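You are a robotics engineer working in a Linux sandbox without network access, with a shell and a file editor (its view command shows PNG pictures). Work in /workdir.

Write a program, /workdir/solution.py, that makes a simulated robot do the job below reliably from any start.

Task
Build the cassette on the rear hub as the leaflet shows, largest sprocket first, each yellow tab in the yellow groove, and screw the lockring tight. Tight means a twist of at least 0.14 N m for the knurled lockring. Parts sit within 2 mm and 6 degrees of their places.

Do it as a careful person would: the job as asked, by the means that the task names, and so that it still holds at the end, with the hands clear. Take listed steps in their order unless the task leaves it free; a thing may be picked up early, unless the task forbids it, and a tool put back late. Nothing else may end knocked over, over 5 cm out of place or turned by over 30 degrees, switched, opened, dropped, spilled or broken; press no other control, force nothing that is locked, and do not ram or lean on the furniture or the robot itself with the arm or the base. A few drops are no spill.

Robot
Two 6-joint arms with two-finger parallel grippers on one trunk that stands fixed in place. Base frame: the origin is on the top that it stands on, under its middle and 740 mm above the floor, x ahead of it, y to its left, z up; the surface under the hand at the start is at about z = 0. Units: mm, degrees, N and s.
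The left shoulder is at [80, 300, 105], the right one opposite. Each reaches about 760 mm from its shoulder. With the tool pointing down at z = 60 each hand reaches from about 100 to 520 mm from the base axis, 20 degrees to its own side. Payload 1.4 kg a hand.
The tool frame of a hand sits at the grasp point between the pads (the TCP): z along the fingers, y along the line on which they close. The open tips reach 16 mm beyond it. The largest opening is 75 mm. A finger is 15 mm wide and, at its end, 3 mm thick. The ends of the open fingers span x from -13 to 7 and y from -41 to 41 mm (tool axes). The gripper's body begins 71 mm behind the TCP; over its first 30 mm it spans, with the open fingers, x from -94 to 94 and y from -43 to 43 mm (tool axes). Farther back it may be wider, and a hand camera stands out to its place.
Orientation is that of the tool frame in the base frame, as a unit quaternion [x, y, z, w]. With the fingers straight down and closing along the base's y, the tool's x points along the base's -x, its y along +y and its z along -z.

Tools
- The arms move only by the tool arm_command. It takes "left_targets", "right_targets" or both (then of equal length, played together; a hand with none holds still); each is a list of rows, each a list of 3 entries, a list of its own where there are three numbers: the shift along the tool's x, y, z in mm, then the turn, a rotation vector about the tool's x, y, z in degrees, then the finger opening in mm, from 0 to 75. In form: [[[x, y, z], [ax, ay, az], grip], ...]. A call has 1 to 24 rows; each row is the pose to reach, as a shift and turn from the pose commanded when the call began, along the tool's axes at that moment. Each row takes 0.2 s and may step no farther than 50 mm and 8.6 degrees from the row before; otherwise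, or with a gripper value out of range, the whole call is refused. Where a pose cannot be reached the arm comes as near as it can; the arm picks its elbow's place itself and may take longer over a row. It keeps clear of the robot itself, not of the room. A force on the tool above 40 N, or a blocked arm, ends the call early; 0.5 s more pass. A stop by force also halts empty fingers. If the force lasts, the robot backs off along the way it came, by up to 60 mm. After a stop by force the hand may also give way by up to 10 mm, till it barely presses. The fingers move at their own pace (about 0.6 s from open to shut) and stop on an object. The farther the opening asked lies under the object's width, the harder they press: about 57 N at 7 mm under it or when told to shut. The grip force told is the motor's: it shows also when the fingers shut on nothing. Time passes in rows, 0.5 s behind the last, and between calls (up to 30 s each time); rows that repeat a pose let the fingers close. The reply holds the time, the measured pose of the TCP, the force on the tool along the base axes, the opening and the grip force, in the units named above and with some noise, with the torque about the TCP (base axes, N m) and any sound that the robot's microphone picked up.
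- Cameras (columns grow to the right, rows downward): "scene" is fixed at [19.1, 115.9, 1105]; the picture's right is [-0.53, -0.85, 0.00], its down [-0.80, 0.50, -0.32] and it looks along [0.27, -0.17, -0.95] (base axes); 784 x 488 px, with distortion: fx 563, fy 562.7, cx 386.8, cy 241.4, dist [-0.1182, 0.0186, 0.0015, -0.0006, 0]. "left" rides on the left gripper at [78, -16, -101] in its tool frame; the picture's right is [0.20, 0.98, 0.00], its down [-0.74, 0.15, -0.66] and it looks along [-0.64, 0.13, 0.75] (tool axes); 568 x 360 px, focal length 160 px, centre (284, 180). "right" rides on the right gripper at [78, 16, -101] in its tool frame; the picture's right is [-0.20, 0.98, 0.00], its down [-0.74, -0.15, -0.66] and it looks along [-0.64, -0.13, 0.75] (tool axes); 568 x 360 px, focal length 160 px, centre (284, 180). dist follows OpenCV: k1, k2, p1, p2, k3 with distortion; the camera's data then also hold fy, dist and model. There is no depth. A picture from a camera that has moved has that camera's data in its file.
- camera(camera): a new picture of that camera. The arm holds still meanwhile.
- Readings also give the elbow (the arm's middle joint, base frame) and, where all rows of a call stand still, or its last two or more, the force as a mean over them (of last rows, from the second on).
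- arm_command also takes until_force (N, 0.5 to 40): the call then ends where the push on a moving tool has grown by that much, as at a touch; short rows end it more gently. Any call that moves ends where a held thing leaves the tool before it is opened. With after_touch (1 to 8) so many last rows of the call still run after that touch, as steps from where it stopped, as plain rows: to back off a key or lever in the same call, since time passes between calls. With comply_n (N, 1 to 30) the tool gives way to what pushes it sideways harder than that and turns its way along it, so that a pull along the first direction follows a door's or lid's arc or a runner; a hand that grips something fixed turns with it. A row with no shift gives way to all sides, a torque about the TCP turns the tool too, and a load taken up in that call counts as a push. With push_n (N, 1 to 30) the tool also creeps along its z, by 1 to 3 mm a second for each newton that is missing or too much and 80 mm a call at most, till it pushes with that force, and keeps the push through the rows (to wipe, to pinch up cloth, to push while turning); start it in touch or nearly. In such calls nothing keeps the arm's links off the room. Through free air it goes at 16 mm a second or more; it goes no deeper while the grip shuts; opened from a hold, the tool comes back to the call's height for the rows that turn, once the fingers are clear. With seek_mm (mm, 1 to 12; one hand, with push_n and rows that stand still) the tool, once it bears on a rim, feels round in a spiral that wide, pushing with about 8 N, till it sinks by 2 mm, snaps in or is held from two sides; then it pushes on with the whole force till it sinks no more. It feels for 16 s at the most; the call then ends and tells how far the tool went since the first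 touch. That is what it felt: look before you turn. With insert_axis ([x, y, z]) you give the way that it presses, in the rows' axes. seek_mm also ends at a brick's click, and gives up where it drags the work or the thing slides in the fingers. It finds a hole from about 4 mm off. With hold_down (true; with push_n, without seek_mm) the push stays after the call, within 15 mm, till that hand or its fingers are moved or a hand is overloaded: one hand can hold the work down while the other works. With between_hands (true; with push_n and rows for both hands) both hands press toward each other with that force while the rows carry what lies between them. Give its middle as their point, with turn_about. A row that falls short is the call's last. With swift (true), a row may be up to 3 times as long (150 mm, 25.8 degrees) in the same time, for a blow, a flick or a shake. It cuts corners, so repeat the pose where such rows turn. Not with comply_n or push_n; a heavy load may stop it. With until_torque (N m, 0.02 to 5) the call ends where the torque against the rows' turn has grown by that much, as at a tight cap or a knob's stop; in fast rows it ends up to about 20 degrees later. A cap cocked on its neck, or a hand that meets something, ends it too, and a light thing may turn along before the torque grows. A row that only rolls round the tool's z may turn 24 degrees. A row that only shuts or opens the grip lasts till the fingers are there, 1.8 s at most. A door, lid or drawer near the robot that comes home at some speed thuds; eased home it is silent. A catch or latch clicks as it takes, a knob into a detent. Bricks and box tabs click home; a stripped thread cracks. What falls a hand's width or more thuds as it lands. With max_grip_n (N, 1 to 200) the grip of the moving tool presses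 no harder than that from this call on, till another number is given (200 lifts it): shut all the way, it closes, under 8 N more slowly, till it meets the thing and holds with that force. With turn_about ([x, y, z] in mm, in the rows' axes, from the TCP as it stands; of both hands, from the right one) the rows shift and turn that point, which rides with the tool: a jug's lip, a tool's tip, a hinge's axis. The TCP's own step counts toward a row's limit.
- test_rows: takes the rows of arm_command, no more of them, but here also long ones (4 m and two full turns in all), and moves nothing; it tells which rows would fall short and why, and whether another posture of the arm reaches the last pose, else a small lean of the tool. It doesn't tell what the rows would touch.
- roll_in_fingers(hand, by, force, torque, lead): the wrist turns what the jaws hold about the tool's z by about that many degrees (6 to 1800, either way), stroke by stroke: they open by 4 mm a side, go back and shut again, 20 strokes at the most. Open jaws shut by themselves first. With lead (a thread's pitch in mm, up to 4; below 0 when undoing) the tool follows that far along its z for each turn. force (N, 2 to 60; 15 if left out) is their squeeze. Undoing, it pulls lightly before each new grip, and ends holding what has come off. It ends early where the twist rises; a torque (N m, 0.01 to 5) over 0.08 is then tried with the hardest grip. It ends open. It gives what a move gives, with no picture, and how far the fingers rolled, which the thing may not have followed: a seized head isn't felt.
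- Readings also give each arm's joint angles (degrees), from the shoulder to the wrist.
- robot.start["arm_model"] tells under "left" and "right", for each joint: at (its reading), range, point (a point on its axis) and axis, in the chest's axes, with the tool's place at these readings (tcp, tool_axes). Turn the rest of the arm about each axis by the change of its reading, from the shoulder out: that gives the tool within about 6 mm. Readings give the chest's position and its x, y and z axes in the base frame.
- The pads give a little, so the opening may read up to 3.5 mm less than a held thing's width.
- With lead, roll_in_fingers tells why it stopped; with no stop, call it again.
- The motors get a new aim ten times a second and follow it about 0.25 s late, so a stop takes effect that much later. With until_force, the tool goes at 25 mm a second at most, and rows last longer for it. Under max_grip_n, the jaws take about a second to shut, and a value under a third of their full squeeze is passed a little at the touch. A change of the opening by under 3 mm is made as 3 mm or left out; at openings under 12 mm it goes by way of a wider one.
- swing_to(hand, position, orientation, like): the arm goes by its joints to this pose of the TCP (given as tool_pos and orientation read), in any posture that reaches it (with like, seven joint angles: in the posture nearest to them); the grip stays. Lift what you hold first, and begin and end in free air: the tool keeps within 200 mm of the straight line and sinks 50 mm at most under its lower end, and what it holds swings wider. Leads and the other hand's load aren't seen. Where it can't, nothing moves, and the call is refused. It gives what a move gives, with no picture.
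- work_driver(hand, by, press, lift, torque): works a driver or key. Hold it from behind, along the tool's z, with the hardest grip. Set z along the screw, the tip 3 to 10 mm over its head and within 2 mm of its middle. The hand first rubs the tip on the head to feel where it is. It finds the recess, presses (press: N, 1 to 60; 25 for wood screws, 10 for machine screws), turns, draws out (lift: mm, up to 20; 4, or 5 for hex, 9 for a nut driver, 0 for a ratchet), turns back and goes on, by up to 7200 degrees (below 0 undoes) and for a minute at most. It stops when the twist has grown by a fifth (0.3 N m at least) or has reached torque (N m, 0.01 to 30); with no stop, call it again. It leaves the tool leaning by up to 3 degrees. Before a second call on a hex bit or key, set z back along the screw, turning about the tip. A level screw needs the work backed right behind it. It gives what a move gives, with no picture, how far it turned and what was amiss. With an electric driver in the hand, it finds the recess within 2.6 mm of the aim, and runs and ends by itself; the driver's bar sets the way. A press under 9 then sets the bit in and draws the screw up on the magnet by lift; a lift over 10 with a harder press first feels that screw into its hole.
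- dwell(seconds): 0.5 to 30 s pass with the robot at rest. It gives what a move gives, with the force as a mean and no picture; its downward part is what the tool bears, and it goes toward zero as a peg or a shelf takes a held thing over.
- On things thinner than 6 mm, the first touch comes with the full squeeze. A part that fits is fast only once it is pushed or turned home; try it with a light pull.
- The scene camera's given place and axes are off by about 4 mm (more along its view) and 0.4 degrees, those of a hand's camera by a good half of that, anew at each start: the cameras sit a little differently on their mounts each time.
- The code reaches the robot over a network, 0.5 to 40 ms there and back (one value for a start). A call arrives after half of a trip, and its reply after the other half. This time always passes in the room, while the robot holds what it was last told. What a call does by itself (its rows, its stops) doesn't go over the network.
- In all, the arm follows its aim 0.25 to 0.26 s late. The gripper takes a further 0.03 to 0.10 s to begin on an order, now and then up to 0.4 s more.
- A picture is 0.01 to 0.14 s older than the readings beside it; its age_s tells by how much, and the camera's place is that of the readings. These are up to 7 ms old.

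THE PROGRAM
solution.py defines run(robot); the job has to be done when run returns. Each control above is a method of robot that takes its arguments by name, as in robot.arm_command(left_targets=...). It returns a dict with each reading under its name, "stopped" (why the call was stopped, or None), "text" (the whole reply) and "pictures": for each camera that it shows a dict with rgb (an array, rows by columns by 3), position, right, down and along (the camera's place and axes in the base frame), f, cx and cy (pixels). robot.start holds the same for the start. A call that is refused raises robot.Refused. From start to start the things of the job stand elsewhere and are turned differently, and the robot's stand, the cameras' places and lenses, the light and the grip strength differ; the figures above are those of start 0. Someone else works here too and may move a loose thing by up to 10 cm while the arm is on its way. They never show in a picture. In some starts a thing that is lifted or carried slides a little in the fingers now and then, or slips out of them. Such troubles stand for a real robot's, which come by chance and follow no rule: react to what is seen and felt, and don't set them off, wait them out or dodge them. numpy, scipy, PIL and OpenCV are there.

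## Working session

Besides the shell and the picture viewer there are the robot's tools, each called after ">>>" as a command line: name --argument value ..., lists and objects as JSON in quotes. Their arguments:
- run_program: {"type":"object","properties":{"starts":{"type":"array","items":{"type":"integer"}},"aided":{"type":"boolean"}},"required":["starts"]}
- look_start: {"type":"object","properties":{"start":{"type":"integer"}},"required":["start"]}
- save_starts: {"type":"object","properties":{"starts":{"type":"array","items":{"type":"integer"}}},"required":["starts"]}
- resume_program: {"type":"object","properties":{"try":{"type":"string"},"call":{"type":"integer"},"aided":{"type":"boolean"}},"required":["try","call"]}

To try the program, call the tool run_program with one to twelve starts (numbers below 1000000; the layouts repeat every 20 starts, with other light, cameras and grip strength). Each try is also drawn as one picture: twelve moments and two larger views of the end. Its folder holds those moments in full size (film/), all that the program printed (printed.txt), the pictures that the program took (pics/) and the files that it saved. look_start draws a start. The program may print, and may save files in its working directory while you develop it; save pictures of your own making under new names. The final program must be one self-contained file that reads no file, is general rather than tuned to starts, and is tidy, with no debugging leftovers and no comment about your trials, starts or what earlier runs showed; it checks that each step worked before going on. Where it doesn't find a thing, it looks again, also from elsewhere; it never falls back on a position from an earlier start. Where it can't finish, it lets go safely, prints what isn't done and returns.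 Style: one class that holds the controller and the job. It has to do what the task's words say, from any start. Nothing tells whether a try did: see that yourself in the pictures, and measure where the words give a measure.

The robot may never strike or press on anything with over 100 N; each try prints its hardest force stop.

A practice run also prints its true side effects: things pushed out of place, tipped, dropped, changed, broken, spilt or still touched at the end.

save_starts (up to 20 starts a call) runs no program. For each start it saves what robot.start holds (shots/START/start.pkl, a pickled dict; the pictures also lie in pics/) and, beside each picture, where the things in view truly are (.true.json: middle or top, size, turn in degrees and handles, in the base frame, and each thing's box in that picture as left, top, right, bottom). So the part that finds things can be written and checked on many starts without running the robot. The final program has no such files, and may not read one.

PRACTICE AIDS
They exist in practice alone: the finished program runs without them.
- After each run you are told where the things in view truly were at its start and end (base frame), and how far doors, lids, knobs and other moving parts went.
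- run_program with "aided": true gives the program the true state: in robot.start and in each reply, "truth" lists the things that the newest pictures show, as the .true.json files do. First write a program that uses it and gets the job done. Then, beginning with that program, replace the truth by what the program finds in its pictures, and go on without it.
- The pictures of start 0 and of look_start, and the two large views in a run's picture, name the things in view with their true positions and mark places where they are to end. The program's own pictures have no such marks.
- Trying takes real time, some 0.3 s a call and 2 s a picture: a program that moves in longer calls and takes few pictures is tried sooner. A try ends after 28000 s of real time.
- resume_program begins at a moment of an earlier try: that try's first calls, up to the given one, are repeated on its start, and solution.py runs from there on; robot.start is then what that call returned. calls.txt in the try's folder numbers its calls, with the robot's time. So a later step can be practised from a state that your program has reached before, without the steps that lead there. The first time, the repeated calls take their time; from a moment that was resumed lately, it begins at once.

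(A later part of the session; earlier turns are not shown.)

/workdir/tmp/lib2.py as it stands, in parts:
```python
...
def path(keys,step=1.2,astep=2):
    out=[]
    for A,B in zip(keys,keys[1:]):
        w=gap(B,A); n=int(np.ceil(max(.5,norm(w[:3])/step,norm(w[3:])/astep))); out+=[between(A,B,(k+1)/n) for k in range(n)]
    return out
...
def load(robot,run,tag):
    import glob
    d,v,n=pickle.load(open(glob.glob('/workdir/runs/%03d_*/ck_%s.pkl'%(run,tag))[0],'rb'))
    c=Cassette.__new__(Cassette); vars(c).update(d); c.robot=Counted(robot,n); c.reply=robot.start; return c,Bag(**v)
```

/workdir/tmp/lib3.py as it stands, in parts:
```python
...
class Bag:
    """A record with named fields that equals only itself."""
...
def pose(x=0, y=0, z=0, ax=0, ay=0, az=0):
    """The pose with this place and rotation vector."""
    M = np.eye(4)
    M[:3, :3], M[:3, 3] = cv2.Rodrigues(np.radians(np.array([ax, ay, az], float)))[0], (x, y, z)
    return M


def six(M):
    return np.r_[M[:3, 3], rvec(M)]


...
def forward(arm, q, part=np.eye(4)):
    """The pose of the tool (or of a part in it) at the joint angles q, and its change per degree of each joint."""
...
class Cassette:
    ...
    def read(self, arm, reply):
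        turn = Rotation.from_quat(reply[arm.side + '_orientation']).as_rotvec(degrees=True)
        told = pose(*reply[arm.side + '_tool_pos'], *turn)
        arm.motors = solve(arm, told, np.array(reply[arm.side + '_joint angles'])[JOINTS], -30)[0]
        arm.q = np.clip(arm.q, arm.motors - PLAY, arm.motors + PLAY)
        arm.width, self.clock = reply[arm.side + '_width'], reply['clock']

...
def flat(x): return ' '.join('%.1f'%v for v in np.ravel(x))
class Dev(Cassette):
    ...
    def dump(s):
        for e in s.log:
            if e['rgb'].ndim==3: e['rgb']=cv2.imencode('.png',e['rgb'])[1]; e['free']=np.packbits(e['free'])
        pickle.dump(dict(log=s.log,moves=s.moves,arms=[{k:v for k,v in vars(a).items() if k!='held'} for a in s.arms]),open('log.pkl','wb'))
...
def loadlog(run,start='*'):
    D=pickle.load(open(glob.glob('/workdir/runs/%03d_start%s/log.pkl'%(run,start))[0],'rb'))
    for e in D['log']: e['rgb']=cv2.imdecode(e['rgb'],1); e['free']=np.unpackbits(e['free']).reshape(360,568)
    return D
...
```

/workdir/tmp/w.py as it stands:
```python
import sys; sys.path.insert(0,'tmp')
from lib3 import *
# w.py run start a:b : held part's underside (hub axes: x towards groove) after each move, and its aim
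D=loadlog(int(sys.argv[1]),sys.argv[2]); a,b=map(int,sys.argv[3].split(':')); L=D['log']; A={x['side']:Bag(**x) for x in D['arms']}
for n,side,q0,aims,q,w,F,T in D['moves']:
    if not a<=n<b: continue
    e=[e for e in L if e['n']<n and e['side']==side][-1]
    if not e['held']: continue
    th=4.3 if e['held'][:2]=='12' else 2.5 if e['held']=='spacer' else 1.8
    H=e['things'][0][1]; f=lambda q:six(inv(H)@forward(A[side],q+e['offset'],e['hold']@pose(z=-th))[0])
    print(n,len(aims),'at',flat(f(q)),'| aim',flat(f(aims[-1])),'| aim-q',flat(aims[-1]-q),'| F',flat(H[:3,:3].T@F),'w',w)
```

View /workdir/tmp/a.png

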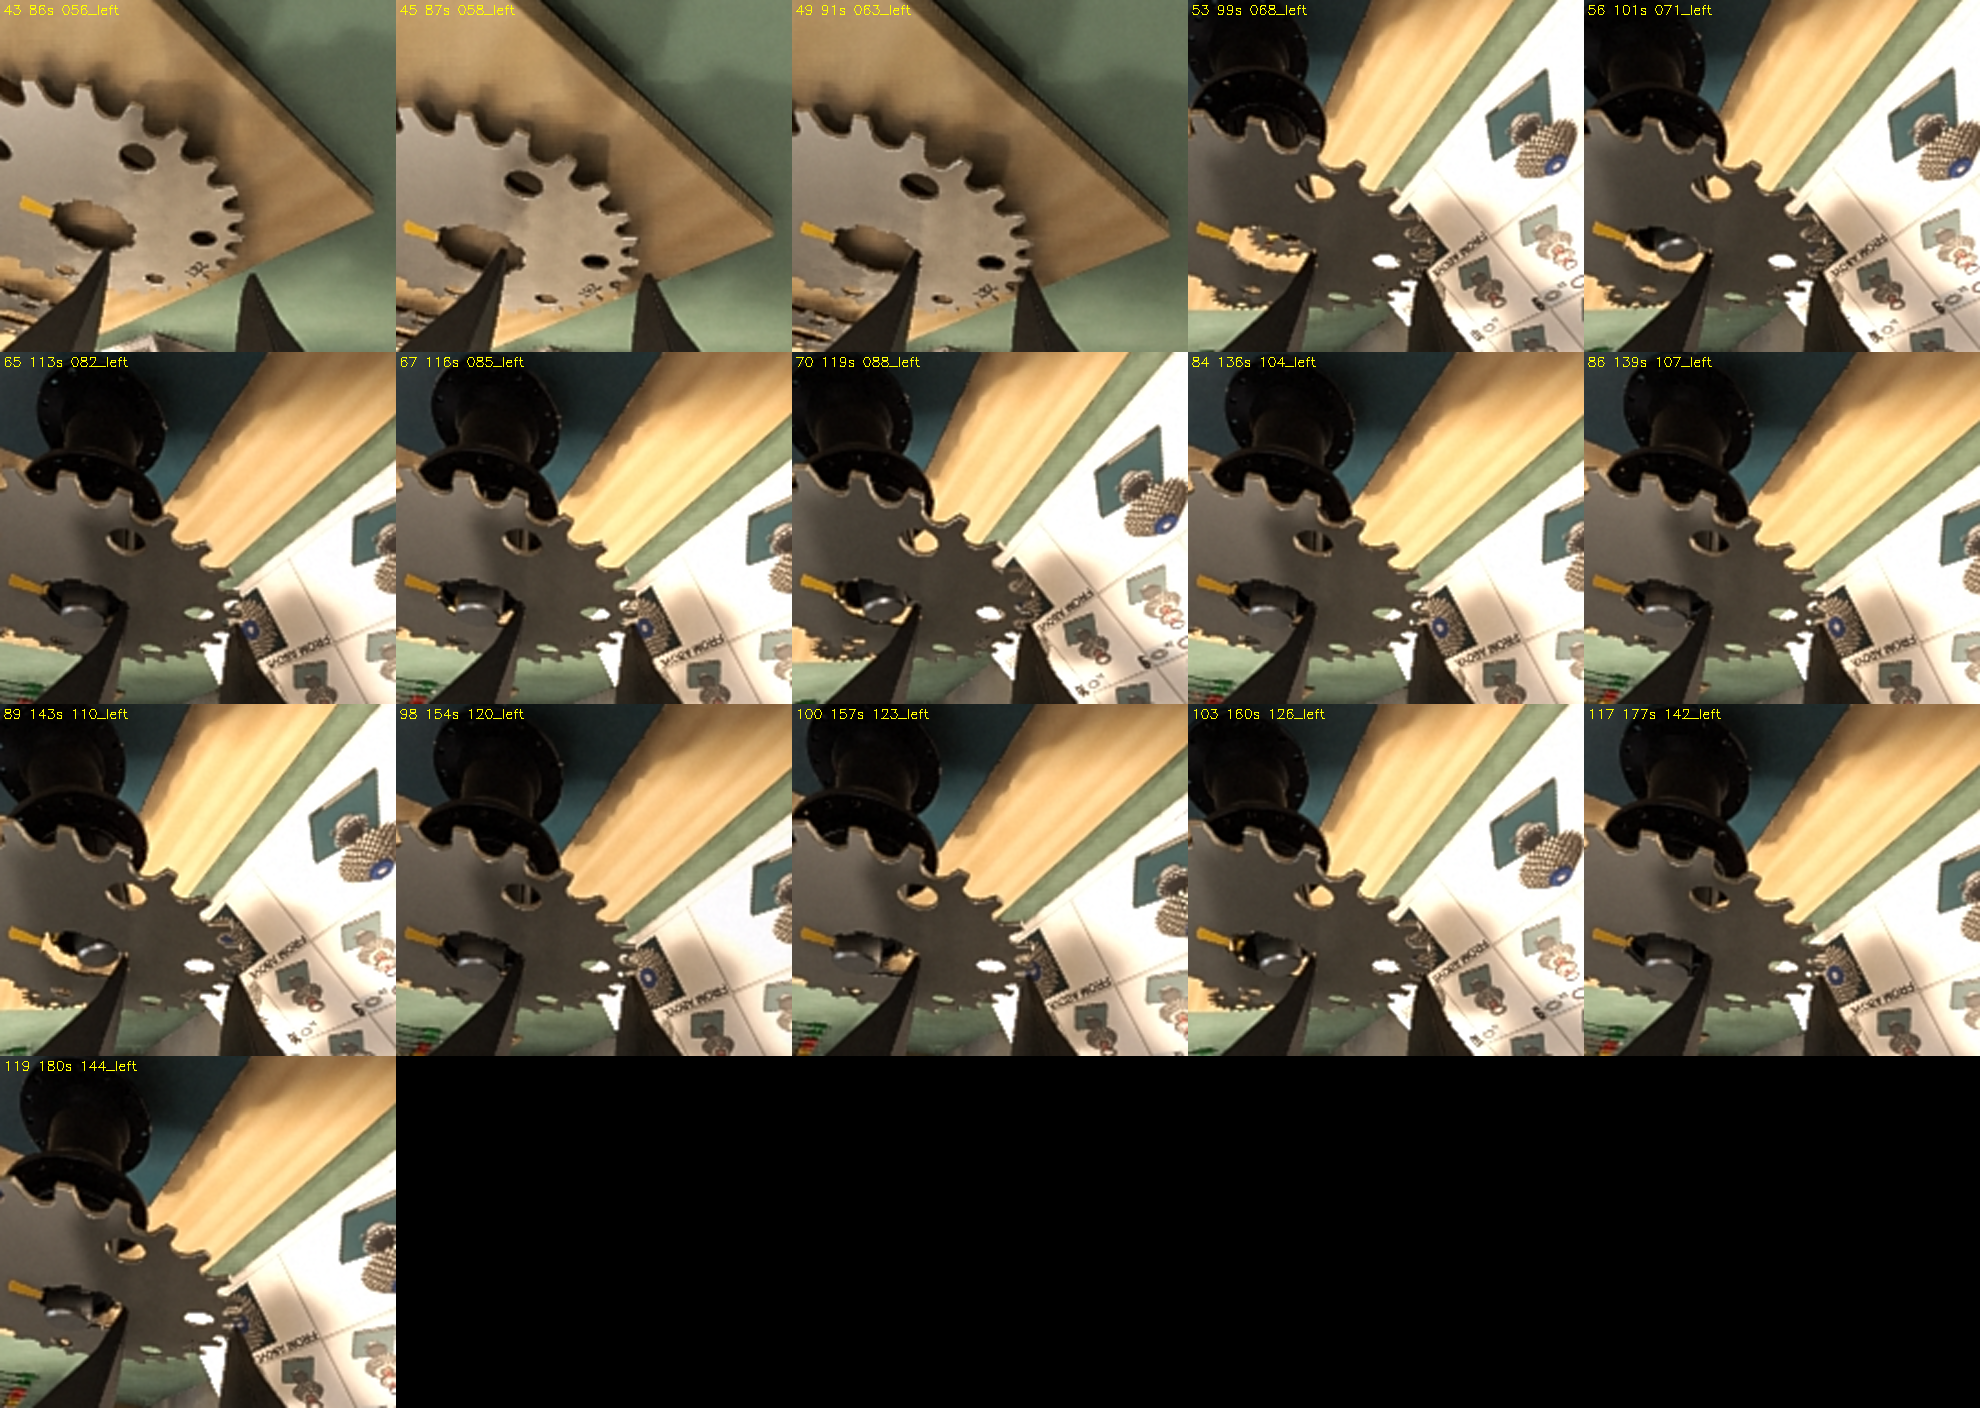

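```bash
cd /workdir; python tmp/w.py 56 125 44:112 | cut -c1-190; python - <<'PY'
import sys; sys.path.insert(0,'tmp')
from lib3 import *
for run,s,a,b in (56,125,52,66),(56,120,48,62),(56,121,62,76):
    D=loadlog(run,s)
    print(s,[A['limits'].tolist() for A in D['arms']][0])
    for n,side,q0,aims,q,w,F,T in D['moves']:
        if a<=n<b: print(n,len(aims),flat(q),'| aim-q',flat(aims[-1]-q))
PY
```

```text
54 3 at 0.0 0.6 11.9 -7.2 18.7 0.0 | aim -4.7 -1.0 24.7 -5.6 20.5 0.8 | aim-q -0.4 -1.9 0.9 -1.4 0.5 -0.3 | F -1.1 3.0 1.4 w 42.0
55 2 at 3.3 2.9 11.1 -6.1 19.4 0.1 | aim 4.1 6.9 22.2 -4.4 20.8 0.5 | aim-q 0.5 -1.2 -0.0 -0.9 0.4 0.3 | F -2.4 3.5 1.4 w 42.0
57 3 at 3.1 3.6 7.2 -6.5 19.0 0.1 | aim 2.1 7.8 5.9 -5.9 18.9 0.3 | aim-q 0.0 0.5 -0.4 -0.5 -0.3 0.3 | F 0.2 -1.0 -0.9 w 42.0
58 1 at 2.7 3.4 7.9 -6.5 19.0 0.1 | aim 1.6 6.1 13.0 -5.5 19.8 0.4 | aim-q 0.1 -0.6 0.2 -0.9 0.1 0.1 | F 1.4 -2.2 -2.9 w 42.0
59 4 at 2.1 4.2 2.3 -7.0 18.8 0.0 | aim 0.4 6.9 0.2 -6.9 18.9 0.1 | aim-q 0.0 0.6 -0.4 -0.3 0.0 0.1 | F 0.9 -1.7 -0.9 w 42.0
60 4 at -0.6 2.2 0.8 -6.8 18.4 0.2 | aim -17.4 -7.2 -6.7 -9.1 20.2 1.4 | aim-q -1.2 0.9 0.4 -1.0 2.5 -1.2 | F 2.7 0.3 2.7 w 42.0
61 8 at -1.2 -1.0 0.8 -6.2 18.7 -0.2 | aim -15.2 -13.0 8.9 -7.8 21.2 0.3 | aim-q -1.1 -0.4 -0.8 0.5 2.3 -1.9 | F 2.2 2.2 -0.8 w 42.0
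62 5 at -1.0 -0.7 0.2 -7.2 17.7 -0.6 | aim -17.1 -10.2 -3.7 -9.0 20.2 1.4 | aim-q -1.0 -0.2 1.7 -2.0 3.2 -0.5 | F 3.5 1.6 1.5 w 42.0
63 6 at -2.6 -1.7 -1.0 -2.5 6.8 0.3 | aim -15.1 -7.0 -5.9 -3.6 7.9 1.4 | aim-q -0.9 1.0 -0.7 -0.2 1.5 -0.4 | F 3.5 -0.7 -1.8 w 42.0
65 13 at -4.9 -3.8 2.9 -2.3 7.8 0.7 | aim -16.8 -10.0 5.5 -3.0 9.8 1.5 | aim-q -0.8 0.1 -0.7 -0.2 1.7 -1.0 | F 2.2 0.6 -1.8 w 42.0
67 7 at 5.9 -1.1 10.9 -6.5 19.1 -0.2 | aim 4.8 -0.2 19.8 -5.3 20.5 -0.2 | aim-q 0.1 -1.4 0.6 -1.1 0.3 -0.4 | F -2.7 0.6 0.1 w 42.0
68 1 at 5.9 -0.8 10.6 -6.2 19.0 0.2 | aim 4.6 1.4 19.8 -4.6 20.3 0.6 | aim-q 0.1 -1.4 0.8 -1.5 0.2 0.0 | F -0.2 -0.7 -1.6 w 42.0
70 3 at 5.2 -2.5 6.4 -7.1 18.3 0.1 | aim 5.5 0.4 4.3 -6.8 18.3 -0.4 | aim-q 0.1 0.3 0.1 -0.6 -0.3 -0.2 | F -1.4 1.5 0.4 w 42.0
71 1 at 4.0 -3.5 6.5 -7.1 18.3 0.3 | aim 3.4 -0.2 12.2 -6.0 19.2 0.3 | aim-q 0.2 -0.6 0.1 -0.9 0.0 -0.1 | F 0.6 -2.1 -2.9 w 42.0
72 4 at 3.5 -2.2 5.3 -7.2 18.4 0.3 | aim 1.7 -0.3 1.1 -7.2 18.4 0.2 | aim-q -0.0 0.5 0.2 -0.7 -0.1 -0.1 | F 1.4 -0.3 -0.6 w 42.0
73 4 at 2.6 -1.1 4.6 -7.2 18.4 0.3 | aim 1.1 1.0 -0.4 -7.4 18.4 0.2 | aim-q 0.0 0.5 0.3 -0.8 0.1 -0.1 | F 0.5 -0.1 0.6 w 42.0
74 4 at 2.2 -0.9 3.8 -7.4 18.4 0.3 | aim 0.3 2.1 -1.9 -7.4 18.4 0.2 | aim-q 0.0 0.7 0.2 -0.9 -0.0 -0.1 | F -0.2 0.4 1.3 w 42.0
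75 4 at 0.3 -2.5 3.9 -6.9 19.0 0.3 | aim -14.4 -13.5 7.8 -7.7 21.2 1.9 | aim-q -1.4 -0.9 0.9 -1.2 1.9 -1.1 | F 1.9 2.7 2.0 w 42.0
76 8 at 0.4 -2.2 3.0 -7.4 17.9 -0.5 | aim -17.8 -7.9 -2.1 -9.2 20.2 0.1 | aim-q -1.1 1.2 -0.4 -1.3 2.2 -1.8 | F 3.3 0.6 2.5 w 42.0
77 5 at 0.3 -2.4 3.6 -6.4 18.6 0.0 | aim -16.3 -11.6 6.4 -7.7 21.2 1.9 | aim-q -1.1 -0.1 0.1 -1.0 2.8 -0.9 | F 0.8 3.9 2.4 w 42.0
78 6 at -1.5 -2.6 2.9 -2.2 6.8 -0.0 | aim -15.4 -7.3 -4.8 -3.6 8.0 1.4 | aim-q -0.8 1.3 -0.5 -0.6 1.9 -0.4 | F 3.9 -1.6 -0.6 w 42.0
80 12 at -5.1 -3.5 6.7 -1.5 7.2 0.5 | aim -17.4 -9.3 -10.0 -4.4 8.5 1.4 | aim-q -0.4 1.6 0.7 -1.1 2.8 -0.9 | F 1.3 1.0 5.6 w 42.0
82 8 at 3.0 2.1 12.6 -5.8 19.1 -0.0 | aim 3.9 2.3 18.6 -5.4 20.5 -0.2 | aim-q 0.5 -1.1 0.8 -0.8 0.8 -0.4 | F -1.3 1.7 -0.3 w 42.0
83 2 at 5.1 5.5 9.9 -6.1 19.3 -0.2 | aim 1.4 11.1 10.7 -5.5 20.2 0.1 | aim-q 0.2 0.6 -0.6 -1.0 0.4 0.1 | F 1.8 -2.2 -0.6 w 42.0
85 1 at 2.7 2.7 7.9 -6.4 19.1 0.1 | aim 0.4 4.5 12.2 -5.6 19.9 0.4 | aim-q -0.0 -0.3 -0.0 -0.7 0.2 -0.0 | F 0.2 -1.2 -0.9 w 42.0
86 4 at 2.2 2.3 6.9 -6.6 19.0 0.1 | aim -0.6 5.1 -0.4 -6.8 18.9 0.1 | aim-q -0.1 0.9 0.2 -0.9 0.0 -0.0 | F 2.0 -2.8 -0.2 w 42.0
87 4 at 1.5 2.1 6.9 -6.5 18.9 0.1 | aim -1.1 4.7 -1.9 -7.1 18.8 0.1 | aim-q 0.0 1.2 0.1 -0.7 0.2 -0.1 | F 2.8 -2.0 0.6 w 42.0
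88 4 at 1.5 2.2 6.8 -6.5 18.9 0.1 | aim -1.9 4.5 -3.4 -7.1 18.6 0.1 | aim-q -0.1 1.4 -0.0 -0.7 0.0 -0.1 | F 1.6 -1.2 1.9 w 42.0
89 4 at 0.2 1.2 6.3 -6.4 18.7 0.2 | aim -17.4 -8.9 -8.3 -9.4 19.9 1.6 | aim-q -1.3 1.7 0.6 -1.1 2.5 -1.2 | F 4.4 -0.6 2.4 w 42.0
90 8 at -0.1 -0.8 6.1 -5.7 19.0 -0.8 | aim -16.1 -13.6 -8.7 -9.6 19.9 0.1 | aim-q -1.3 2.0 -0.2 0.3 2.6 -1.5 | F 4.4 -0.2 2.3 w 42.0
91 5 at 0.2 -1.9 4.9 -6.7 18.1 -0.6 | aim -17.6 -10.7 -4.4 -8.9 20.0 2.0 | aim-q -1.1 1.0 0.9 -1.6 3.2 -0.1 | F 2.7 1.3 4.5 w 42.0
92 6 at -1.4 -2.3 3.4 -2.5 6.7 -0.0 | aim -16.1 -8.0 -6.2 -3.8 7.9 1.4 | aim-q -1.0 1.0 0.5 -1.3 1.8 -0.4 | F 4.5 -0.7 -0.0 w 42.0
94 8 at 4.4 2.2 9.4 -6.3 18.4 -0.3 | aim 2.4 2.5 17.6 -5.6 20.3 -0.1 | aim-q 0.3 -1.2 0.6 -1.2 1.1 -0.5 | F -0.8 1.6 -0.8 w 42.0
95 1 at 4.4 2.0 9.3 -5.5 19.1 -0.1 | aim 4.8 0.7 17.6 -5.2 20.6 0.0 | aim-q 0.4 -1.3 0.4 -0.3 1.0 -0.3 | F -1.8 3.4 0.2 w 42.0
97 3 at 1.6 -1.9 6.9 -6.2 18.8 0.6 | aim 4.2 -1.7 10.9 -5.7 18.7 -0.2 | aim-q 0.1 -0.4 -0.2 0.4 -0.7 -0.4 | F 0.2 0.8 -0.9 w 42.0
98 3 at 1.7 -1.8 7.7 -6.0 18.8 0.4 | aim 6.2 -3.3 17.7 -5.0 18.9 -0.3 | aim-q 0.0 -1.5 0.1 0.5 -0.9 -0.3 | F -2.2 2.0 -1.6 w 42.0
99 3 at 2.2 -1.7 9.4 -5.7 18.8 0.3 | aim 6.5 -3.6 18.3 -4.9 18.6 -0.1 | aim-q -0.0 -1.2 -0.3 1.0 -0.8 -0.1 | F -1.1 2.2 0.0 w 42.0
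100 3 at 4.3 -2.6 6.6 -6.1 18.3 -0.1 | aim 6.0 -2.9 2.8 -6.5 17.4 -0.5 | aim-q -0.1 0.5 -0.2 0.6 -0.5 -0.0 | F -0.3 -0.1 0.3 w 42.0
101 1 at 3.1 -3.1 6.7 -5.8 18.5 0.1 | aim 4.0 -3.3 9.9 -5.8 18.6 -0.1 | aim-q 0.1 -0.1 -0.7 0.7 0.0 -0.2 | F -1.7 2.4 0.4 w 42.0
102 4 at 2.8 -1.6 5.6 -5.7 18.7 0.1 | aim 2.2 -3.0 -1.3 -6.7 18.0 -0.1 | aim-q -0.2 1.0 -0.3 0.6 -0.1 -0.2 | F -0.5 0.4 0.0 w 42.0
103 4 at 2.5 -1.2 4.6 -5.8 18.6 0.1 | aim 1.8 -1.5 -2.8 -6.6 18.1 -0.1 | aim-q -0.0 0.9 0.0 0.0 0.1 -0.1 | F 2.5 -1.4 -0.5 w 42.0
104 4 at 2.1 -1.4 4.6 -5.8 18.7 0.2 | aim 1.6 -1.1 -4.4 -6.8 18.0 -0.1 | aim-q -0.0 1.1 -0.0 0.0 -0.1 -0.2 | F 1.1 -1.1 0.3 w 42.0
105 4 at 0.4 -3.0 4.4 -6.6 18.8 0.3 | aim -14.0 -16.6 -4.3 -10.0 19.9 1.6 | aim-q -1.2 1.3 -0.3 0.6 2.7 -1.2 | F 4.6 1.6 0.7 w 42.0
106 8 at 0.3 -2.8 3.9 -7.1 18.1 -0.4 | aim -16.5 -12.2 -4.9 -10.3 19.8 0.1 | aim-q -1.1 1.9 -1.0 0.2 2.6 -1.9 | F 5.6 -0.7 2.2 w 42.0
107 5 at 0.1 -3.0 3.8 -6.5 18.4 0.1 | aim -16.4 -14.1 -10.2 -10.0 19.9 1.6 | aim-q -1.0 1.7 0.4 -0.6 3.2 -1.1 | F 3.8 0.6 4.2 w 42.0
108 6 at -1.2 -3.5 4.8 -2.4 6.9 -0.3 | aim -12.1 -10.0 -7.0 -4.3 7.1 1.2 | aim-q -0.9 1.4 -0.0 -0.2 1.5 -0.1 | F 1.7 0.3 1.3 w 42.0
110 12 at -2.7 -1.5 5.9 -1.5 6.9 0.1 | aim -16.6 -12.6 -12.2 -5.3 8.2 1.6 | aim-q -0.7 1.6 0.8 -0.5 3.5 -1.0 | F 3.4 -1.0 2.8 w 42.0
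125 [[-148.0, 173.0], [-88.0, 118.0], [42.0, 175.0], [-88.0, 88.0], [2.0, 178.0], [-118.0, 118.0]]
52 6 56.0 36.2 44.9 71.4 101.9 -22.9 | aim-q 0.4 0.4 -0.2 -1.1 0.7 -0.4
54 3 55.2 34.8 49.0 67.1 102.1 -23.3 | aim-q -0.4 -1.9 0.9 -1.4 0.5 -0.3
55 2 55.7 32.5 53.2 63.9 102.2 -22.9 | aim-q 0.5 -1.2 -0.0 -0.9 0.4 0.3
57 3 55.7 32.8 53.5 63.7 102.1 -22.6 | aim-q 0.0 0.5 -0.4 -0.5 -0.3 0.3
58 1 55.7 32.8 53.2 63.9 102.0 -22.7 | aim-q 0.1 -0.6 0.2 -0.9 0.1 0.1
59 4 55.7 33.4 53.5 63.6 102.1 -22.7 | aim-q 0.0 0.6 -0.4 -0.3 0.0 0.1
60 4 55.1 33.4 53.8 63.4 101.5 -22.8 | aim-q -1.2 0.9 0.4 -1.0 2.5 -1.2
61 8 54.7 31.7 56.7 61.4 101.0 -23.7 | aim-q -1.1 -0.4 -0.8 0.5 2.3 -1.9
62 5 54.6 33.7 53.1 64.3 100.7 -23.7 | aim-q -1.0 -0.2 1.7 -2.0 3.2 -0.5
63 6 49.7 38.8 44.4 71.1 88.6 -22.3 | aim-q -0.9 1.0 -0.7 -0.2 1.5 -0.4
65 13 48.5 30.9 58.3 60.2 87.8 -22.9 | aim-q -0.8 0.1 -0.7 -0.2 1.7 -1.0
120 [[-148.0, 173.0], [-88.0, 118.0], [42.0, 175.0], [-88.0, 88.0], [2.0, 178.0], [-118.0, 118.0]]
48 3 58.1 37.4 48.0 60.0 100.0 -21.0 | aim-q 0.1 -1.3 -0.6 -0.9 0.2 0.2
49 2 58.4 36.9 49.2 58.0 100.2 -21.1 | aim-q 0.1 -1.9 1.0 -1.6 0.2 0.4
51 3 58.2 37.0 49.0 57.8 101.2 -21.0 | aim-q 0.1 -0.9 -0.1 -0.9 0.4 0.4
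52 3 58.2 37.0 49.5 57.9 101.2 -20.9 | aim-q -0.0 -0.7 -0.8 -0.3 0.4 0.3
53 3 58.2 36.6 49.8 57.4 101.3 -21.0 | aim-q -0.1 -1.4 -0.6 -0.6 0.4 0.2
54 1 58.3 36.6 49.7 57.4 101.3 -20.9 | aim-q -0.2 -0.8 -0.2 -0.6 -0.2 -0.1
55 4 58.3 37.0 49.9 57.3 101.4 -20.9 | aim-q -0.1 0.5 -0.5 -0.5 -0.2 0.1
56 4 58.3 37.1 49.8 57.7 101.4 -20.9 | aim-q -0.1 0.3 -0.1 -1.0 -0.1 0.0
57 4 57.5 36.8 51.2 56.8 100.3 -21.1 | aim-q -1.4 0.8 -0.3 -0.7 1.8 -1.1
58 8 57.1 35.5 53.4 55.0 99.0 -22.0 | aim-q -1.4 -0.7 -0.7 0.7 2.2 -1.6
59 5 57.1 36.8 51.1 56.9 99.0 -21.8 | aim-q -1.2 -0.1 0.8 -1.2 3.0 -0.2
60 6 52.3 41.1 43.4 62.9 86.8 -18.6 | aim-q -1.1 0.3 0.2 -0.8 1.6 -0.2
121 [[-148.0, 173.0], [-88.0, 118.0], [42.0, 175.0], [-88.0, 88.0], [2.0, 178.0], [-118.0, 118.0]]
63 3 52.3 31.6 52.8 73.7 103.7 -24.4 | aim-q -0.4 -0.8 -0.7 0.1 0.5 0.3
64 2 52.7 30.8 55.5 71.5 103.6 -24.2 | aim-q 0.4 -0.7 -0.7 -0.0 0.2 0.5
66 3 52.7 30.6 55.6 71.0 103.6 -24.0 | aim-q 0.0 -0.9 -0.8 0.1 -0.4 0.3
67 1 52.6 30.8 55.4 71.5 103.5 -24.0 | aim-q -0.0 -0.3 -0.5 -0.3 0.2 0.0
68 3 52.7 30.7 55.0 71.6 103.3 -24.0 | aim-q -0.0 -1.0 -0.4 -0.4 -0.4 0.0
69 1 52.7 30.7 55.0 71.6 103.4 -23.9 | aim-q -0.1 -0.2 -0.7 0.1 0.0 -0.0
70 4 52.6 31.4 54.9 71.7 103.4 -24.0 | aim-q 0.1 0.6 -0.6 0.0 0.0 0.1
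71 4 52.0 31.3 55.6 71.4 103.4 -24.6 | aim-q -1.0 1.0 -0.4 -0.7 2.1 -0.8
72 8 51.7 30.3 57.1 70.1 102.7 -25.3 | aim-q -1.0 -0.5 -0.1 -0.0 2.4 -1.7
73 5 51.6 31.2 55.7 71.2 102.5 -25.0 | aim-q -0.9 0.3 0.6 -1.4 2.9 -0.1
74 6 46.5 37.6 45.1 79.4 90.3 -25.7 | aim-q -0.8 1.1 -1.2 0.1 1.4 -0.9
```

```bash
cd /workdir; cat > tmp/h2.py <<'PY'
import sys,re; sys.path.insert(0,'tmp')
from lib3 import *
# h2.py runs : stages of each hook in the dip frame (start of descent, landed, pulled, swept, swept, levelled, seen)
R=[]
for f in sorted(sum([glob.glob('runs/%03d_start*/log.pkl'%int(r)) for r in sys.argv[1].split(',')],[])):
    run,s=int(f[5:8]),f.split('start')[1].split('/')[0]
    D=pickle.load(open(f,'rb')); L=D['log']; A={x['side']:Bag(**x) for x in D['arms']}; Mv=D['moves']
    plans=[(int(a),b,c,int(d)) for a,b,c,d in re.findall(r'#(\d+) (\w\w) ([lr]\d+),(-?\d+)',open(f[:-3]+'txt').read())]
    for k in range(3,len(Mv)-4):
        if [len(m[3]) for m in Mv[k:k+3]]!=[4,8,5]: continue
        n,side=Mv[k][:2]; e=[e for e in L if e['n']<n][-1]; nx=[e for e in L if e['n']>n]
        if not e['held'] or not nx or not nx[0]['held']: continue
        p=[p for p in plans if p[0]<n][-1]; wide=p[1].isdigit() and int(p[1])>=18
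        if wide!=(sys.argv[2]=='wide'): continue
        th=4.3 if e['held'][:2]=='12' else 1.8
        dip=min((-100,-62,-20,20,62,100),key=lambda a:abs(a-p[3]))
        g=lambda q,e:six(inv(e['things'][0][1]@pose(az=dip))@forward(A[side],q+e['offset'],e['hold']@pose(z=-th))[0])
        j=k-1
        while len(Mv[j][3])==4 and Mv[j][0]>e['n']: j-=1
        pos=[g(Mv[i][4],e) for i in (j,k-1,k,k+1,k+2,k+3)]; seen=g(nx[0]['q'],nx[0])
        R.append((run,s,n,p[1],p[2],p[3],k-1-j,pos,seen,Mv[k][4]))
pickle.dump(R,open('tmp/h2.pkl','wb'))
for run,s,n,p,a,t,pushes,pos,w,q in R:
    good=-1<w[0]<.4 and abs(w[1])<1.3 and w[2]<2.2 and abs(w[3])<3.5
    if len(sys.argv)>3 and good: continue
    print(run,s,'%4d'%n,p,a,'%4d'%t,pushes,*['%4.1f %4.1f %4.1f |'%tuple(x[:3]) for x in (pos[0],pos[1],pos[2],pos[4],pos[5])],'=> %4.1f %4.1f %4.1f r%4.1f'%tuple(w[:4]),'J3 %.0f'%q[2],'ok' if good else '')
print(len(R))
PY
python tmp/h2.py 54,56 wide bad
```

```text
54 100  256 24 r22  100 1  4.0  2.7  8.5 |  3.6  3.5  2.7 |  0.6  1.8  3.3 | -0.1 -0.1  1.9 | -2.0 -0.3  0.5 | => -0.2  0.1  0.5 r-5.2 J3 98 
54 100  317 22 r14  -60 1  3.9  3.2  7.9 |  4.5  2.7  2.3 |  0.3  0.6  1.3 |  0.3  0.6 -0.3 | -0.7  0.3 -0.1 | =>  1.1 -0.3  0.5 r 3.8 J3 85 
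54 100  384 20 r26  -20 1  3.2  3.2  7.9 |  2.9  2.0  2.5 |  0.7  2.0  0.6 |  0.5  2.1 -0.8 |  0.7  1.8 -1.0 | =>  2.2  0.1  0.3 r 1.1 J3 106 
54 100  445 18 r14  -60 1  3.5  3.6  8.1 |  3.5  2.7  3.2 | -0.3  0.6  0.7 | -0.5  0.6 -0.6 | -1.4  0.7 -0.7 | =>  1.0 -0.1  0.6 r 1.7 J3 84 
54 101   62 28 l16   20 1  4.3  2.7  7.7 |  4.0  2.2  2.9 |  0.0 -1.4 -0.1 |  0.0 -1.9 -0.5 | -1.1 -1.6 -0.6 | =>  0.7 -0.7  0.9 r-1.6 J3 56 
54 101   75 28 l16   20 1  1.9 -2.6  7.7 |  1.5 -2.2  0.3 | -0.1 -2.7  0.4 | -0.4 -2.7  0.8 | -0.7 -1.9 -0.1 | =>  1.2 -0.1  0.2 r-1.4 J3 60 
54 101  277 24 l16   20 1  2.6  1.9  8.1 |  2.8  1.3  1.9 |  1.2  0.9  1.5 |  1.1  1.1  1.3 |  0.1  1.5 -0.5 | =>  1.9  1.9  1.5 r-0.5 J3 62 
54 102   85 28 l14 -100 1  4.0  2.1  8.1 |  4.1  0.8  2.6 |  0.0  2.4  2.6 | -0.3  1.9  2.0 | -1.6  2.0  0.4 | => -0.4  0.3  0.6 r 6.1 J3 73 
54 102  337 22 r14  100 1  4.1  3.4  7.2 |  3.5  3.5  4.0 |  0.9  1.5  2.4 | -1.3 -1.3  0.6 | -1.7 -1.3  0.2 | => -0.0 -0.1  0.9 r-6.6 J3 68 
54 102  485 18 r14  100 1  4.9  3.6  8.1 |  3.8  4.6  2.6 |  0.7  2.9  2.4 | -0.8 -0.6 -0.6 | -2.2 -1.0 -0.4 | => -0.1  0.5  1.2 r-9.0 J3 69 
54 102  497 18 r14  100 1  4.2 -1.9  7.6 |  4.0 -1.8  2.2 |  0.2 -1.1  0.6 |  0.5 -0.9 -0.4 | -1.2 -1.4  0.5 | => -0.1 -0.1  1.4 r-6.6 J3 78 
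54 104  236 22 r14  -20 1  4.5  1.9  8.7 |  4.3  1.1  1.6 |  0.8  1.7  0.4 |  0.6  1.6 -0.3 | -0.5  1.4 -0.7 | =>  1.1  0.1  0.8 r 1.3 J3 84 
54 106   51 28 l24   20 1  5.1  3.0  7.2 |  5.0  3.2  1.8 |  0.8  1.9  0.6 | -0.4 -0.0 -0.8 | -2.3 -0.6 -1.9 | => -0.5 -0.4  1.4 r-5.7 J3 57 
54 106  199 24 l24   20 1  3.1  2.2  6.4 |  3.5  2.1  2.1 |  0.4 -1.2 -0.4 |  0.1 -1.0 -1.3 |  0.2 -0.9 -2.1 | =>  2.3  0.5  0.5 r-1.0 J3 56 
54 106  277 22 r14  -60 1  3.2  3.7  7.8 |  3.3  2.4  4.1 |  0.2 -0.1 -0.4 |  0.1 -0.2 -0.5 | -2.0 -0.3  0.5 | => -0.3 -0.1  0.7 r 3.6 J3 72 
54 106  342 20 l24   20 1  1.6  1.6  9.4 |  2.1  1.7  1.6 | -1.0  0.0  0.8 | -2.2 -1.9 -1.7 | -3.8 -1.4 -2.0 | =>  0.5 -0.4  1.2 r-2.1 J3 58 
54 106  881 18 l32  -20 3  5.7  4.4  7.9 | 23.8  9.6  3.7 | -0.1 -1.7 -0.5 |  0.6 -1.4  0.7 |  1.4 -2.3 -2.1 | =>  1.2 -0.2 -0.7 r 3.6 J3 63 
54 106  914 18 l32  -20 1  2.9 -1.6  9.3 |  6.4 -1.2  3.0 |  2.4 -2.5  1.1 |  0.4 -0.7  0.2 |  3.6 -3.5 -1.7 | =>  2.1 -2.4  0.1 r 3.1 J3 65 
54 107   55 28 l26   20 2  4.1  1.6  9.4 |  3.9  2.9  2.6 | -0.7  2.3  1.5 | -1.9 -0.8  0.6 | -2.5 -0.1 -1.0 | =>  0.6  0.7  1.1 r-8.7 J3 57 
54 109  428 18 r14   60 1  4.0  3.4  8.2 |  3.0  3.0  2.4 |  1.5 -0.3 -1.1 |  1.4 -0.2 -1.4 |  0.0 -0.7 -0.4 | => -0.1  0.3  0.1 r-4.3 J3 83 
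54 113  111 26 r14  -60 1  3.3  3.4  7.2 |  3.3  2.5  4.2 |  0.5 -0.1  2.1 |  0.4 -0.3  0.5 | -0.2 -0.1  0.8 | =>  1.3 -0.5  1.2 r 3.7 J3 99 
54 113  170 24 r14  -20 2  4.0  2.8  7.9 |  3.4  2.1  3.7 |  1.3  1.3  2.6 |  0.8  0.9  2.4 |  0.7  0.8  0.6 | =>  1.1  0.1  0.7 r 0.7 J3 107 
54 113  313 22 r14   60 1  4.8  2.3  8.2 |  4.3  3.2  3.1 |  1.0  0.1  1.5 |  1.1  0.2 -0.1 |  0.2 -0.3  1.0 | =>  0.7  0.6 -0.3 r-2.7 J3 107 
54 118  356 18 r14   60 1  3.1  2.1  8.0 |  2.8  2.2  3.6 |  1.0 -0.3  1.2 |  1.2  0.1 -1.2 | -0.1 -0.3  0.6 | => -0.1  0.5  0.2 r-4.0 J3 90 
56 120  165 26 r14  -60 1  3.7  3.3  7.6 |  3.6  2.1  1.9 |  0.7  1.0  1.0 |  0.4  0.8 -0.2 | -0.6  0.5 -0.1 | =>  1.3  0.1  0.6 r 3.8 J3 85 
56 120  271 24 r22  100 1  3.8  2.7  6.8 |  3.9  3.2  2.7 |  0.8  2.5  2.5 |  0.3 -0.7 -0.2 | -2.3 -0.5  0.9 | => -0.4  0.1  0.9 r-7.1 J3 100 
56 120  285 24 r22  100 1  2.9 -3.7  9.5 |  2.6 -2.9  2.8 |  0.3 -1.6  1.8 | -1.0 -0.5  1.1 | -2.1 -0.4  0.9 | => -0.3 -0.0  1.2 r-5.5 J3 103 
56 120  341 22 r14  -60 1  3.4  3.4  8.0 |  3.0  2.9  3.1 |  1.2  3.4  2.7 |  0.4  0.9 -0.5 | -1.9  0.7  0.2 | => -0.3  0.2  0.9 r 4.0 J3 85 
56 120  435 20 r26  -20 1  3.7  2.0  7.3 |  3.2  0.4  1.0 |  1.4  1.5 -0.1 |  1.5  1.6  0.2 |  0.4  1.2 -0.7 | =>  1.5  0.0  0.3 r 3.0 J3 104 
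56 120  499 18 r14  -60 1  4.4  3.0  7.7 |  4.1  1.9  1.3 |  0.6  1.0  0.3 |  0.3  0.8 -0.8 | -1.8  0.7 -0.2 | => -0.2 -0.0  0.5 r 4.0 J3 85 
56 121  405 18 r14   60 2  4.2  3.1  7.8 |  3.1  3.5  2.7 |  1.1 -0.6  1.4 |  1.0 -0.8 -0.7 | -0.3 -0.9  0.7 | => -0.4  0.1  1.1 r-4.2 J3 83 
56 122  375 20 l14  -60 1  3.8  0.7  6.9 |  2.9  0.5  2.8 |  1.1  1.1  0.9 |  1.0  1.2 -0.6 | -0.1  1.1  1.1 | => -0.4  0.2  1.5 r 4.0 J3 80 
56 123  130 26 r14  -60 1  2.5  2.9  8.2 |  2.2  1.9  2.8 | -0.4  0.9  1.7 | -0.9  0.3  1.8 | -1.6  0.2  0.1 | =>  1.2 -0.2  1.1 r 3.3 J3 85 
56 123  256 24 r20  100 1  4.0  2.7  7.4 |  4.0  3.9  2.2 |  0.6  2.6  2.7 |  0.5 -0.3 -0.4 | -2.7 -0.4  0.4 | =>  0.0  0.1  1.0 r-6.5 J3 100 
56 123  268 24 r20  100 1  3.1 -3.2  7.6 |  2.0 -2.2  2.0 | -0.0 -1.6  1.8 | -0.5 -0.7  1.8 | -2.4 -0.5  0.7 | => -0.3  0.4  1.0 r-5.9 J3 103 
56 123  332 22 r14  -60 1  4.5  3.5  8.6 |  4.1  2.3  3.8 |  0.3  1.2  1.5 |  0.3  0.4 -0.5 | -2.5  0.1  0.2 | => -0.2 -0.4  1.0 r 3.8 J3 86 
56 123  467 18 r14  -60 1  4.1  3.0  7.4 |  3.4  1.9  2.9 | -0.2  0.7  1.4 | -0.5  0.6  1.5 | -2.5  0.7 -0.5 | => -0.4 -0.1  0.7 r 3.5 J3 86 
56 125   60 28 l24   20 1  3.8  2.3  7.9 |  3.4  3.2  2.3 |  0.2  2.3  0.8 | -1.2 -0.3  0.2 | -3.0 -0.7 -1.0 | => -0.5  0.4  0.7 r-5.5 J3 54 
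56 125   75 28 l24   20 3  2.6 -4.6  6.5 |  1.8 -1.6  3.8 | -0.5 -2.5  3.9 | -0.5 -2.3  3.6 | -2.2 -1.9  2.9 | => -0.1 -0.8  5.4 r-1.2 J3 67 
56 125   89 28 l24   20 3  3.5  1.6  7.9 |  2.2  1.5  6.8 |  0.5  1.0  6.3 | -0.5 -1.8  4.9 | -2.1 -1.7  3.4 | => -0.3 -0.4  5.4 r-2.3 J3 67 
56 125  105 28 l24   20 3  1.9 -3.9  6.7 |  1.5 -2.0  4.6 | -0.7 -3.0  4.4 | -0.9 -2.8  3.8 | -2.3 -2.8  4.8 | => -0.6 -2.0  5.9 r-1.7 J3 72 
56 125  301 26 r14  -60 1  3.9  3.7  8.2 |  4.3  2.9  1.9 |  0.1  0.4  1.2 | -0.2  0.4 -0.5 | -1.1  0.7 -0.5 | =>  1.1 -0.1  0.5 r 3.7 J3 73 
56 125  366 24 l24   20 1  1.4  1.4  8.6 |  3.0  1.2  2.8 | -1.3 -0.9 -0.4 | -1.5 -0.9 -1.2 | -3.1 -1.0 -1.4 | =>  0.6  0.3  0.5 r-2.4 J3 56 
56 125  465 22 r14  -60 1  3.9  2.9  8.4 |  3.7  2.0  1.9 | -1.3  0.7  2.2 | -1.5  0.9  0.9 | -2.0  0.4 -0.2 | => -0.2  0.0  0.6 r 4.0 J3 74 
56 125  612 18 r14  -60 1  4.3  3.7  6.1 |  3.6  3.4  3.0 | -0.5  0.8  1.3 | -1.8  0.6  0.0 | -2.5  0.3 -0.4 | => -0.5 -0.2  0.6 r 4.1 J3 72 
56 126  502 18 r14  -60 1  3.8  3.6  7.1 |  3.1  3.2  3.3 | -1.0  0.1  1.3 | -0.8 -0.4 -0.9 | -3.1 -0.1  0.3 | => -0.8 -0.4  1.0 r 4.1 J3 72 
56 126  517 18 r14  -60 1  1.9 -1.4  6.8 |  2.3 -0.7  1.9 | -0.0 -0.8  0.0 | -0.1 -0.4 -0.5 | -2.7  0.1  0.8 | => -1.1 -0.1  1.4 r 3.8 J3 69 
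56 126  534 18 r14  -60 2  3.4  3.1  7.9 |  3.5  3.2  2.4 |  1.0  2.9  2.2 | -1.1  0.1  0.4 | -2.5 -0.1  0.5 | => -1.2 -0.2  1.5 r 3.2 J3 66 
56 126  547 18 r14  -60 1  3.8 -1.4  7.9 |  4.3 -1.8  3.5 |  0.6 -0.2  0.4 |  0.5  0.0 -0.2 | -2.1  0.4  1.2 | => -1.2  0.1  1.8 r 3.1 J3 65 
56 126  587 18 r14   60 1  3.9  3.9  7.6 |  3.5  3.8  2.4 |  1.6 -0.5  2.1 |  1.6 -0.1 -1.2 | -0.6 -1.5  0.8 | => -0.3  0.3  1.0 r-4.2 J3 91 
56 129  423 18 r14   60 1  4.3  2.4  8.0 |  3.8  3.1  1.3 |  1.1 -1.2  0.3 |  1.2 -0.3 -1.1 | -1.3 -1.7  0.6 | => -1.2  0.5  1.5 r-4.0 J3 84 
56 129  437 18 r14   60 1  4.2 -2.7  6.2 |  4.4 -2.7  1.7 |  2.1 -1.9  0.6 |  1.4 -1.0 -0.9 | -0.5 -1.2  0.8 | => -1.0  0.3  1.6 r-3.7 J3 85 
56 129  451 18 r14   60 1  4.3  4.0  7.0 |  4.0  3.7  1.3 |  0.9 -0.7 -1.0 |  1.6  0.9 -1.1 | -0.8 -1.2  0.5 | => -0.8 -0.1  1.5 r-4.1 J3 85 
56 129  466 18 r14   60 1  3.8 -2.0  7.7 |  3.4 -2.0  2.6 |  2.6 -3.1  2.2 |  1.5  0.3 -1.0 | -0.6 -0.5  1.0 | => -1.0 -0.5  1.8 r-3.4 J3 86 
56 131   68 28 l16   20 1  2.8  2.5  6.3 |  3.0  2.7  3.7 |  0.4  2.0  3.1 | -0.5 -1.9  1.4 | -1.3 -1.3  0.2 | =>  0.7 -0.2  0.8 r-5.5 J3 59 
56 131  443 20 l16   20 1  4.3  2.1  6.1 |  4.1  2.7  3.6 |  0.6 -0.7  1.0 |  0.8 -0.8 -1.1 | -0.5 -1.1 -1.3 | =>  1.3 -0.6  0.3 r-0.3 J3 50 
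56 131  456 20 l16   20 1  5.1 -2.7  9.1 |  4.7 -2.2  3.4 |  0.6 -1.3 -0.8 |  0.3 -1.1 -0.6 | -0.3 -1.2 -1.4 | =>  1.5 -0.5  0.1 r-0.1 J3 53 
56 133   76 28 r24  -60 1  3.8  2.6  9.0 |  3.5  0.8  2.3 |  1.0  0.4  1.9 |  1.1  0.4  0.4 |  1.7 -0.7  0.9 | =>  1.7 -0.9  1.1 r 3.3 J3 108 
56 133   89 28 r24  -60 1  5.1 -1.7  7.1 |  3.2 -2.4  3.6 |  1.0 -2.1  3.4 | -0.5  0.5  0.6 |  0.6  0.2 -0.7 | =>  2.2 -0.4 -0.3 r 4.1 J3 107 
56 133  103 28 r24  -60 1  4.1  3.6  9.0 |  4.3  2.6  3.1 |  0.6  0.7  1.7 |  0.6  0.7  0.2 |  1.8 -0.1 -0.5 | =>  2.2 -0.2 -0.1 r 3.7 J3 111 
56 133  177 26 r14  -60 3  3.3  3.4  7.4 |  3.0  1.0  2.5 |  1.1  0.5  2.2 |  1.2  0.2  1.2 |  0.8  0.4  1.3 | =>  1.3 -0.1  1.9 r 3.0 J3 97 
56 133  430 18 r14   20 1  3.8 -3.8  9.1 |  3.2 -4.0  3.4 |  2.7 -2.6  2.5 |  2.2  0.1  0.2 | -0.9  0.6  1.8 | => -1.3  0.4  1.8 r 0.2 J3 109 
56 133  446 18 r14   20 1  4.7  3.6  9.1 |  3.5  3.9  2.6 |  2.4  3.7  2.9 |  0.4  0.7  0.6 | -0.5  1.2  1.8 | => -0.8  1.0  2.3 r-1.7 J3 110 
56 133  497 18 r14   60 1  4.7  2.4  8.9 |  4.1  2.9  2.0 |  1.4 -0.4  2.5 |  2.1  0.8  0.0 | -1.0 -0.3  2.2 | => -0.9  0.3  1.9 r-4.8 J3 109 
56 133  513 18 r14   60 1  4.0 -2.2  7.9 |  3.8 -0.9  2.1 |  2.4 -1.7  1.8 |  1.7 -0.3  0.1 | -1.2 -0.4  2.0 | => -1.5  0.0  1.9 r-3.8 J3 109 
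56 133  530 18 r14   60 1  3.9  2.7  8.4 |  2.9  2.9  3.4 |  0.6 -0.2  1.7 |  1.2  0.3  0.2 | -1.3 -0.5  1.8 | => -1.1  0.5  1.7 r-3.9 J3 109 
56 133  542 18 r14   60 1  4.5 -2.6  7.6 |  3.8 -2.4  3.5 |  2.6 -2.9  2.7 |  1.7  0.7  1.3 | -0.6 -0.2  1.8 | => -1.4 -0.4  1.7 r-4.0 J3 109 
56 133  586 18 r14  -60 1  2.7  3.6  9.5 |  2.7  1.6  2.8 | -0.1 -0.1  2.6 | -0.2 -0.8  0.1 | -1.9 -1.2  1.0 | => -0.6 -1.2  1.0 r 3.6 J3 98 
56 133  599 18 r14  -60 1  2.7 -1.8  6.6 |  2.6 -2.1  2.3 | -0.1 -0.8  1.2 |  0.0 -0.5 -0.6 | -0.7 -0.7  0.5 | =>  0.6 -1.1  1.1 r 3.0 J3 95 
56 133  611 18 r14  -60 1  2.5  2.5  7.2 |  2.9  1.7  3.1 |  0.8  2.3  3.4 | -0.2 -0.7 -0.2 | -4.5 -0.4  1.5 | => -3.5 -0.6  2.1 r 2.8 J3 95 
56 137  418 18 r14   60 1  2.6  2.5  7.2 |  3.7  1.8  1.3 |  1.5 -0.9  0.7 |  1.5 -0.3 -1.2 | -0.2 -1.1  0.7 | => -0.6  0.5  1.4 r-4.5 J3 83 
56 138   80 28 l14   20 2  4.0 -3.0  9.0 |  3.7 -1.6  3.5 | -0.9 -1.4  0.7 | -0.7 -1.2  0.2 | -3.1 -1.6 -0.5 | => -0.8 -1.7  1.8 r-1.3 J3 66 
56 138  108 28 l14   20 2  2.2 -1.8  8.5 |  1.4  0.0  2.6 | -0.7 -1.5  2.4 | -1.3 -1.1  1.4 | -3.2 -1.8  0.8 | => -1.2 -0.3  1.5 r-0.6 J3 67 
56 138  168 28 l14 -100 1  3.7  4.1  8.4 |  3.0  5.7  4.1 |  0.5  6.3  3.5 | -1.8  2.9  1.4 | -2.1  2.8  1.4 | => -0.4  0.2  0.7 r 6.5 J3 75 
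56 138  414 22 r14   60 2  4.4  1.7  8.4 |  3.0  3.1  3.2 |  2.0  0.7  3.1 |  1.2 -0.6 -0.5 |  0.7 -1.9  0.5 | =>  0.9  0.1  0.2 r-4.1 J3 86 
56 138  550 18 r14   60 2  3.3  2.8  7.9 |  2.1  1.6  3.2 |  1.7 -1.4  0.8 |  1.7 -0.4 -0.5 |  0.0 -1.3  0.5 | =>  0.1  0.2  0.2 r-4.2 J3 90 
174
```

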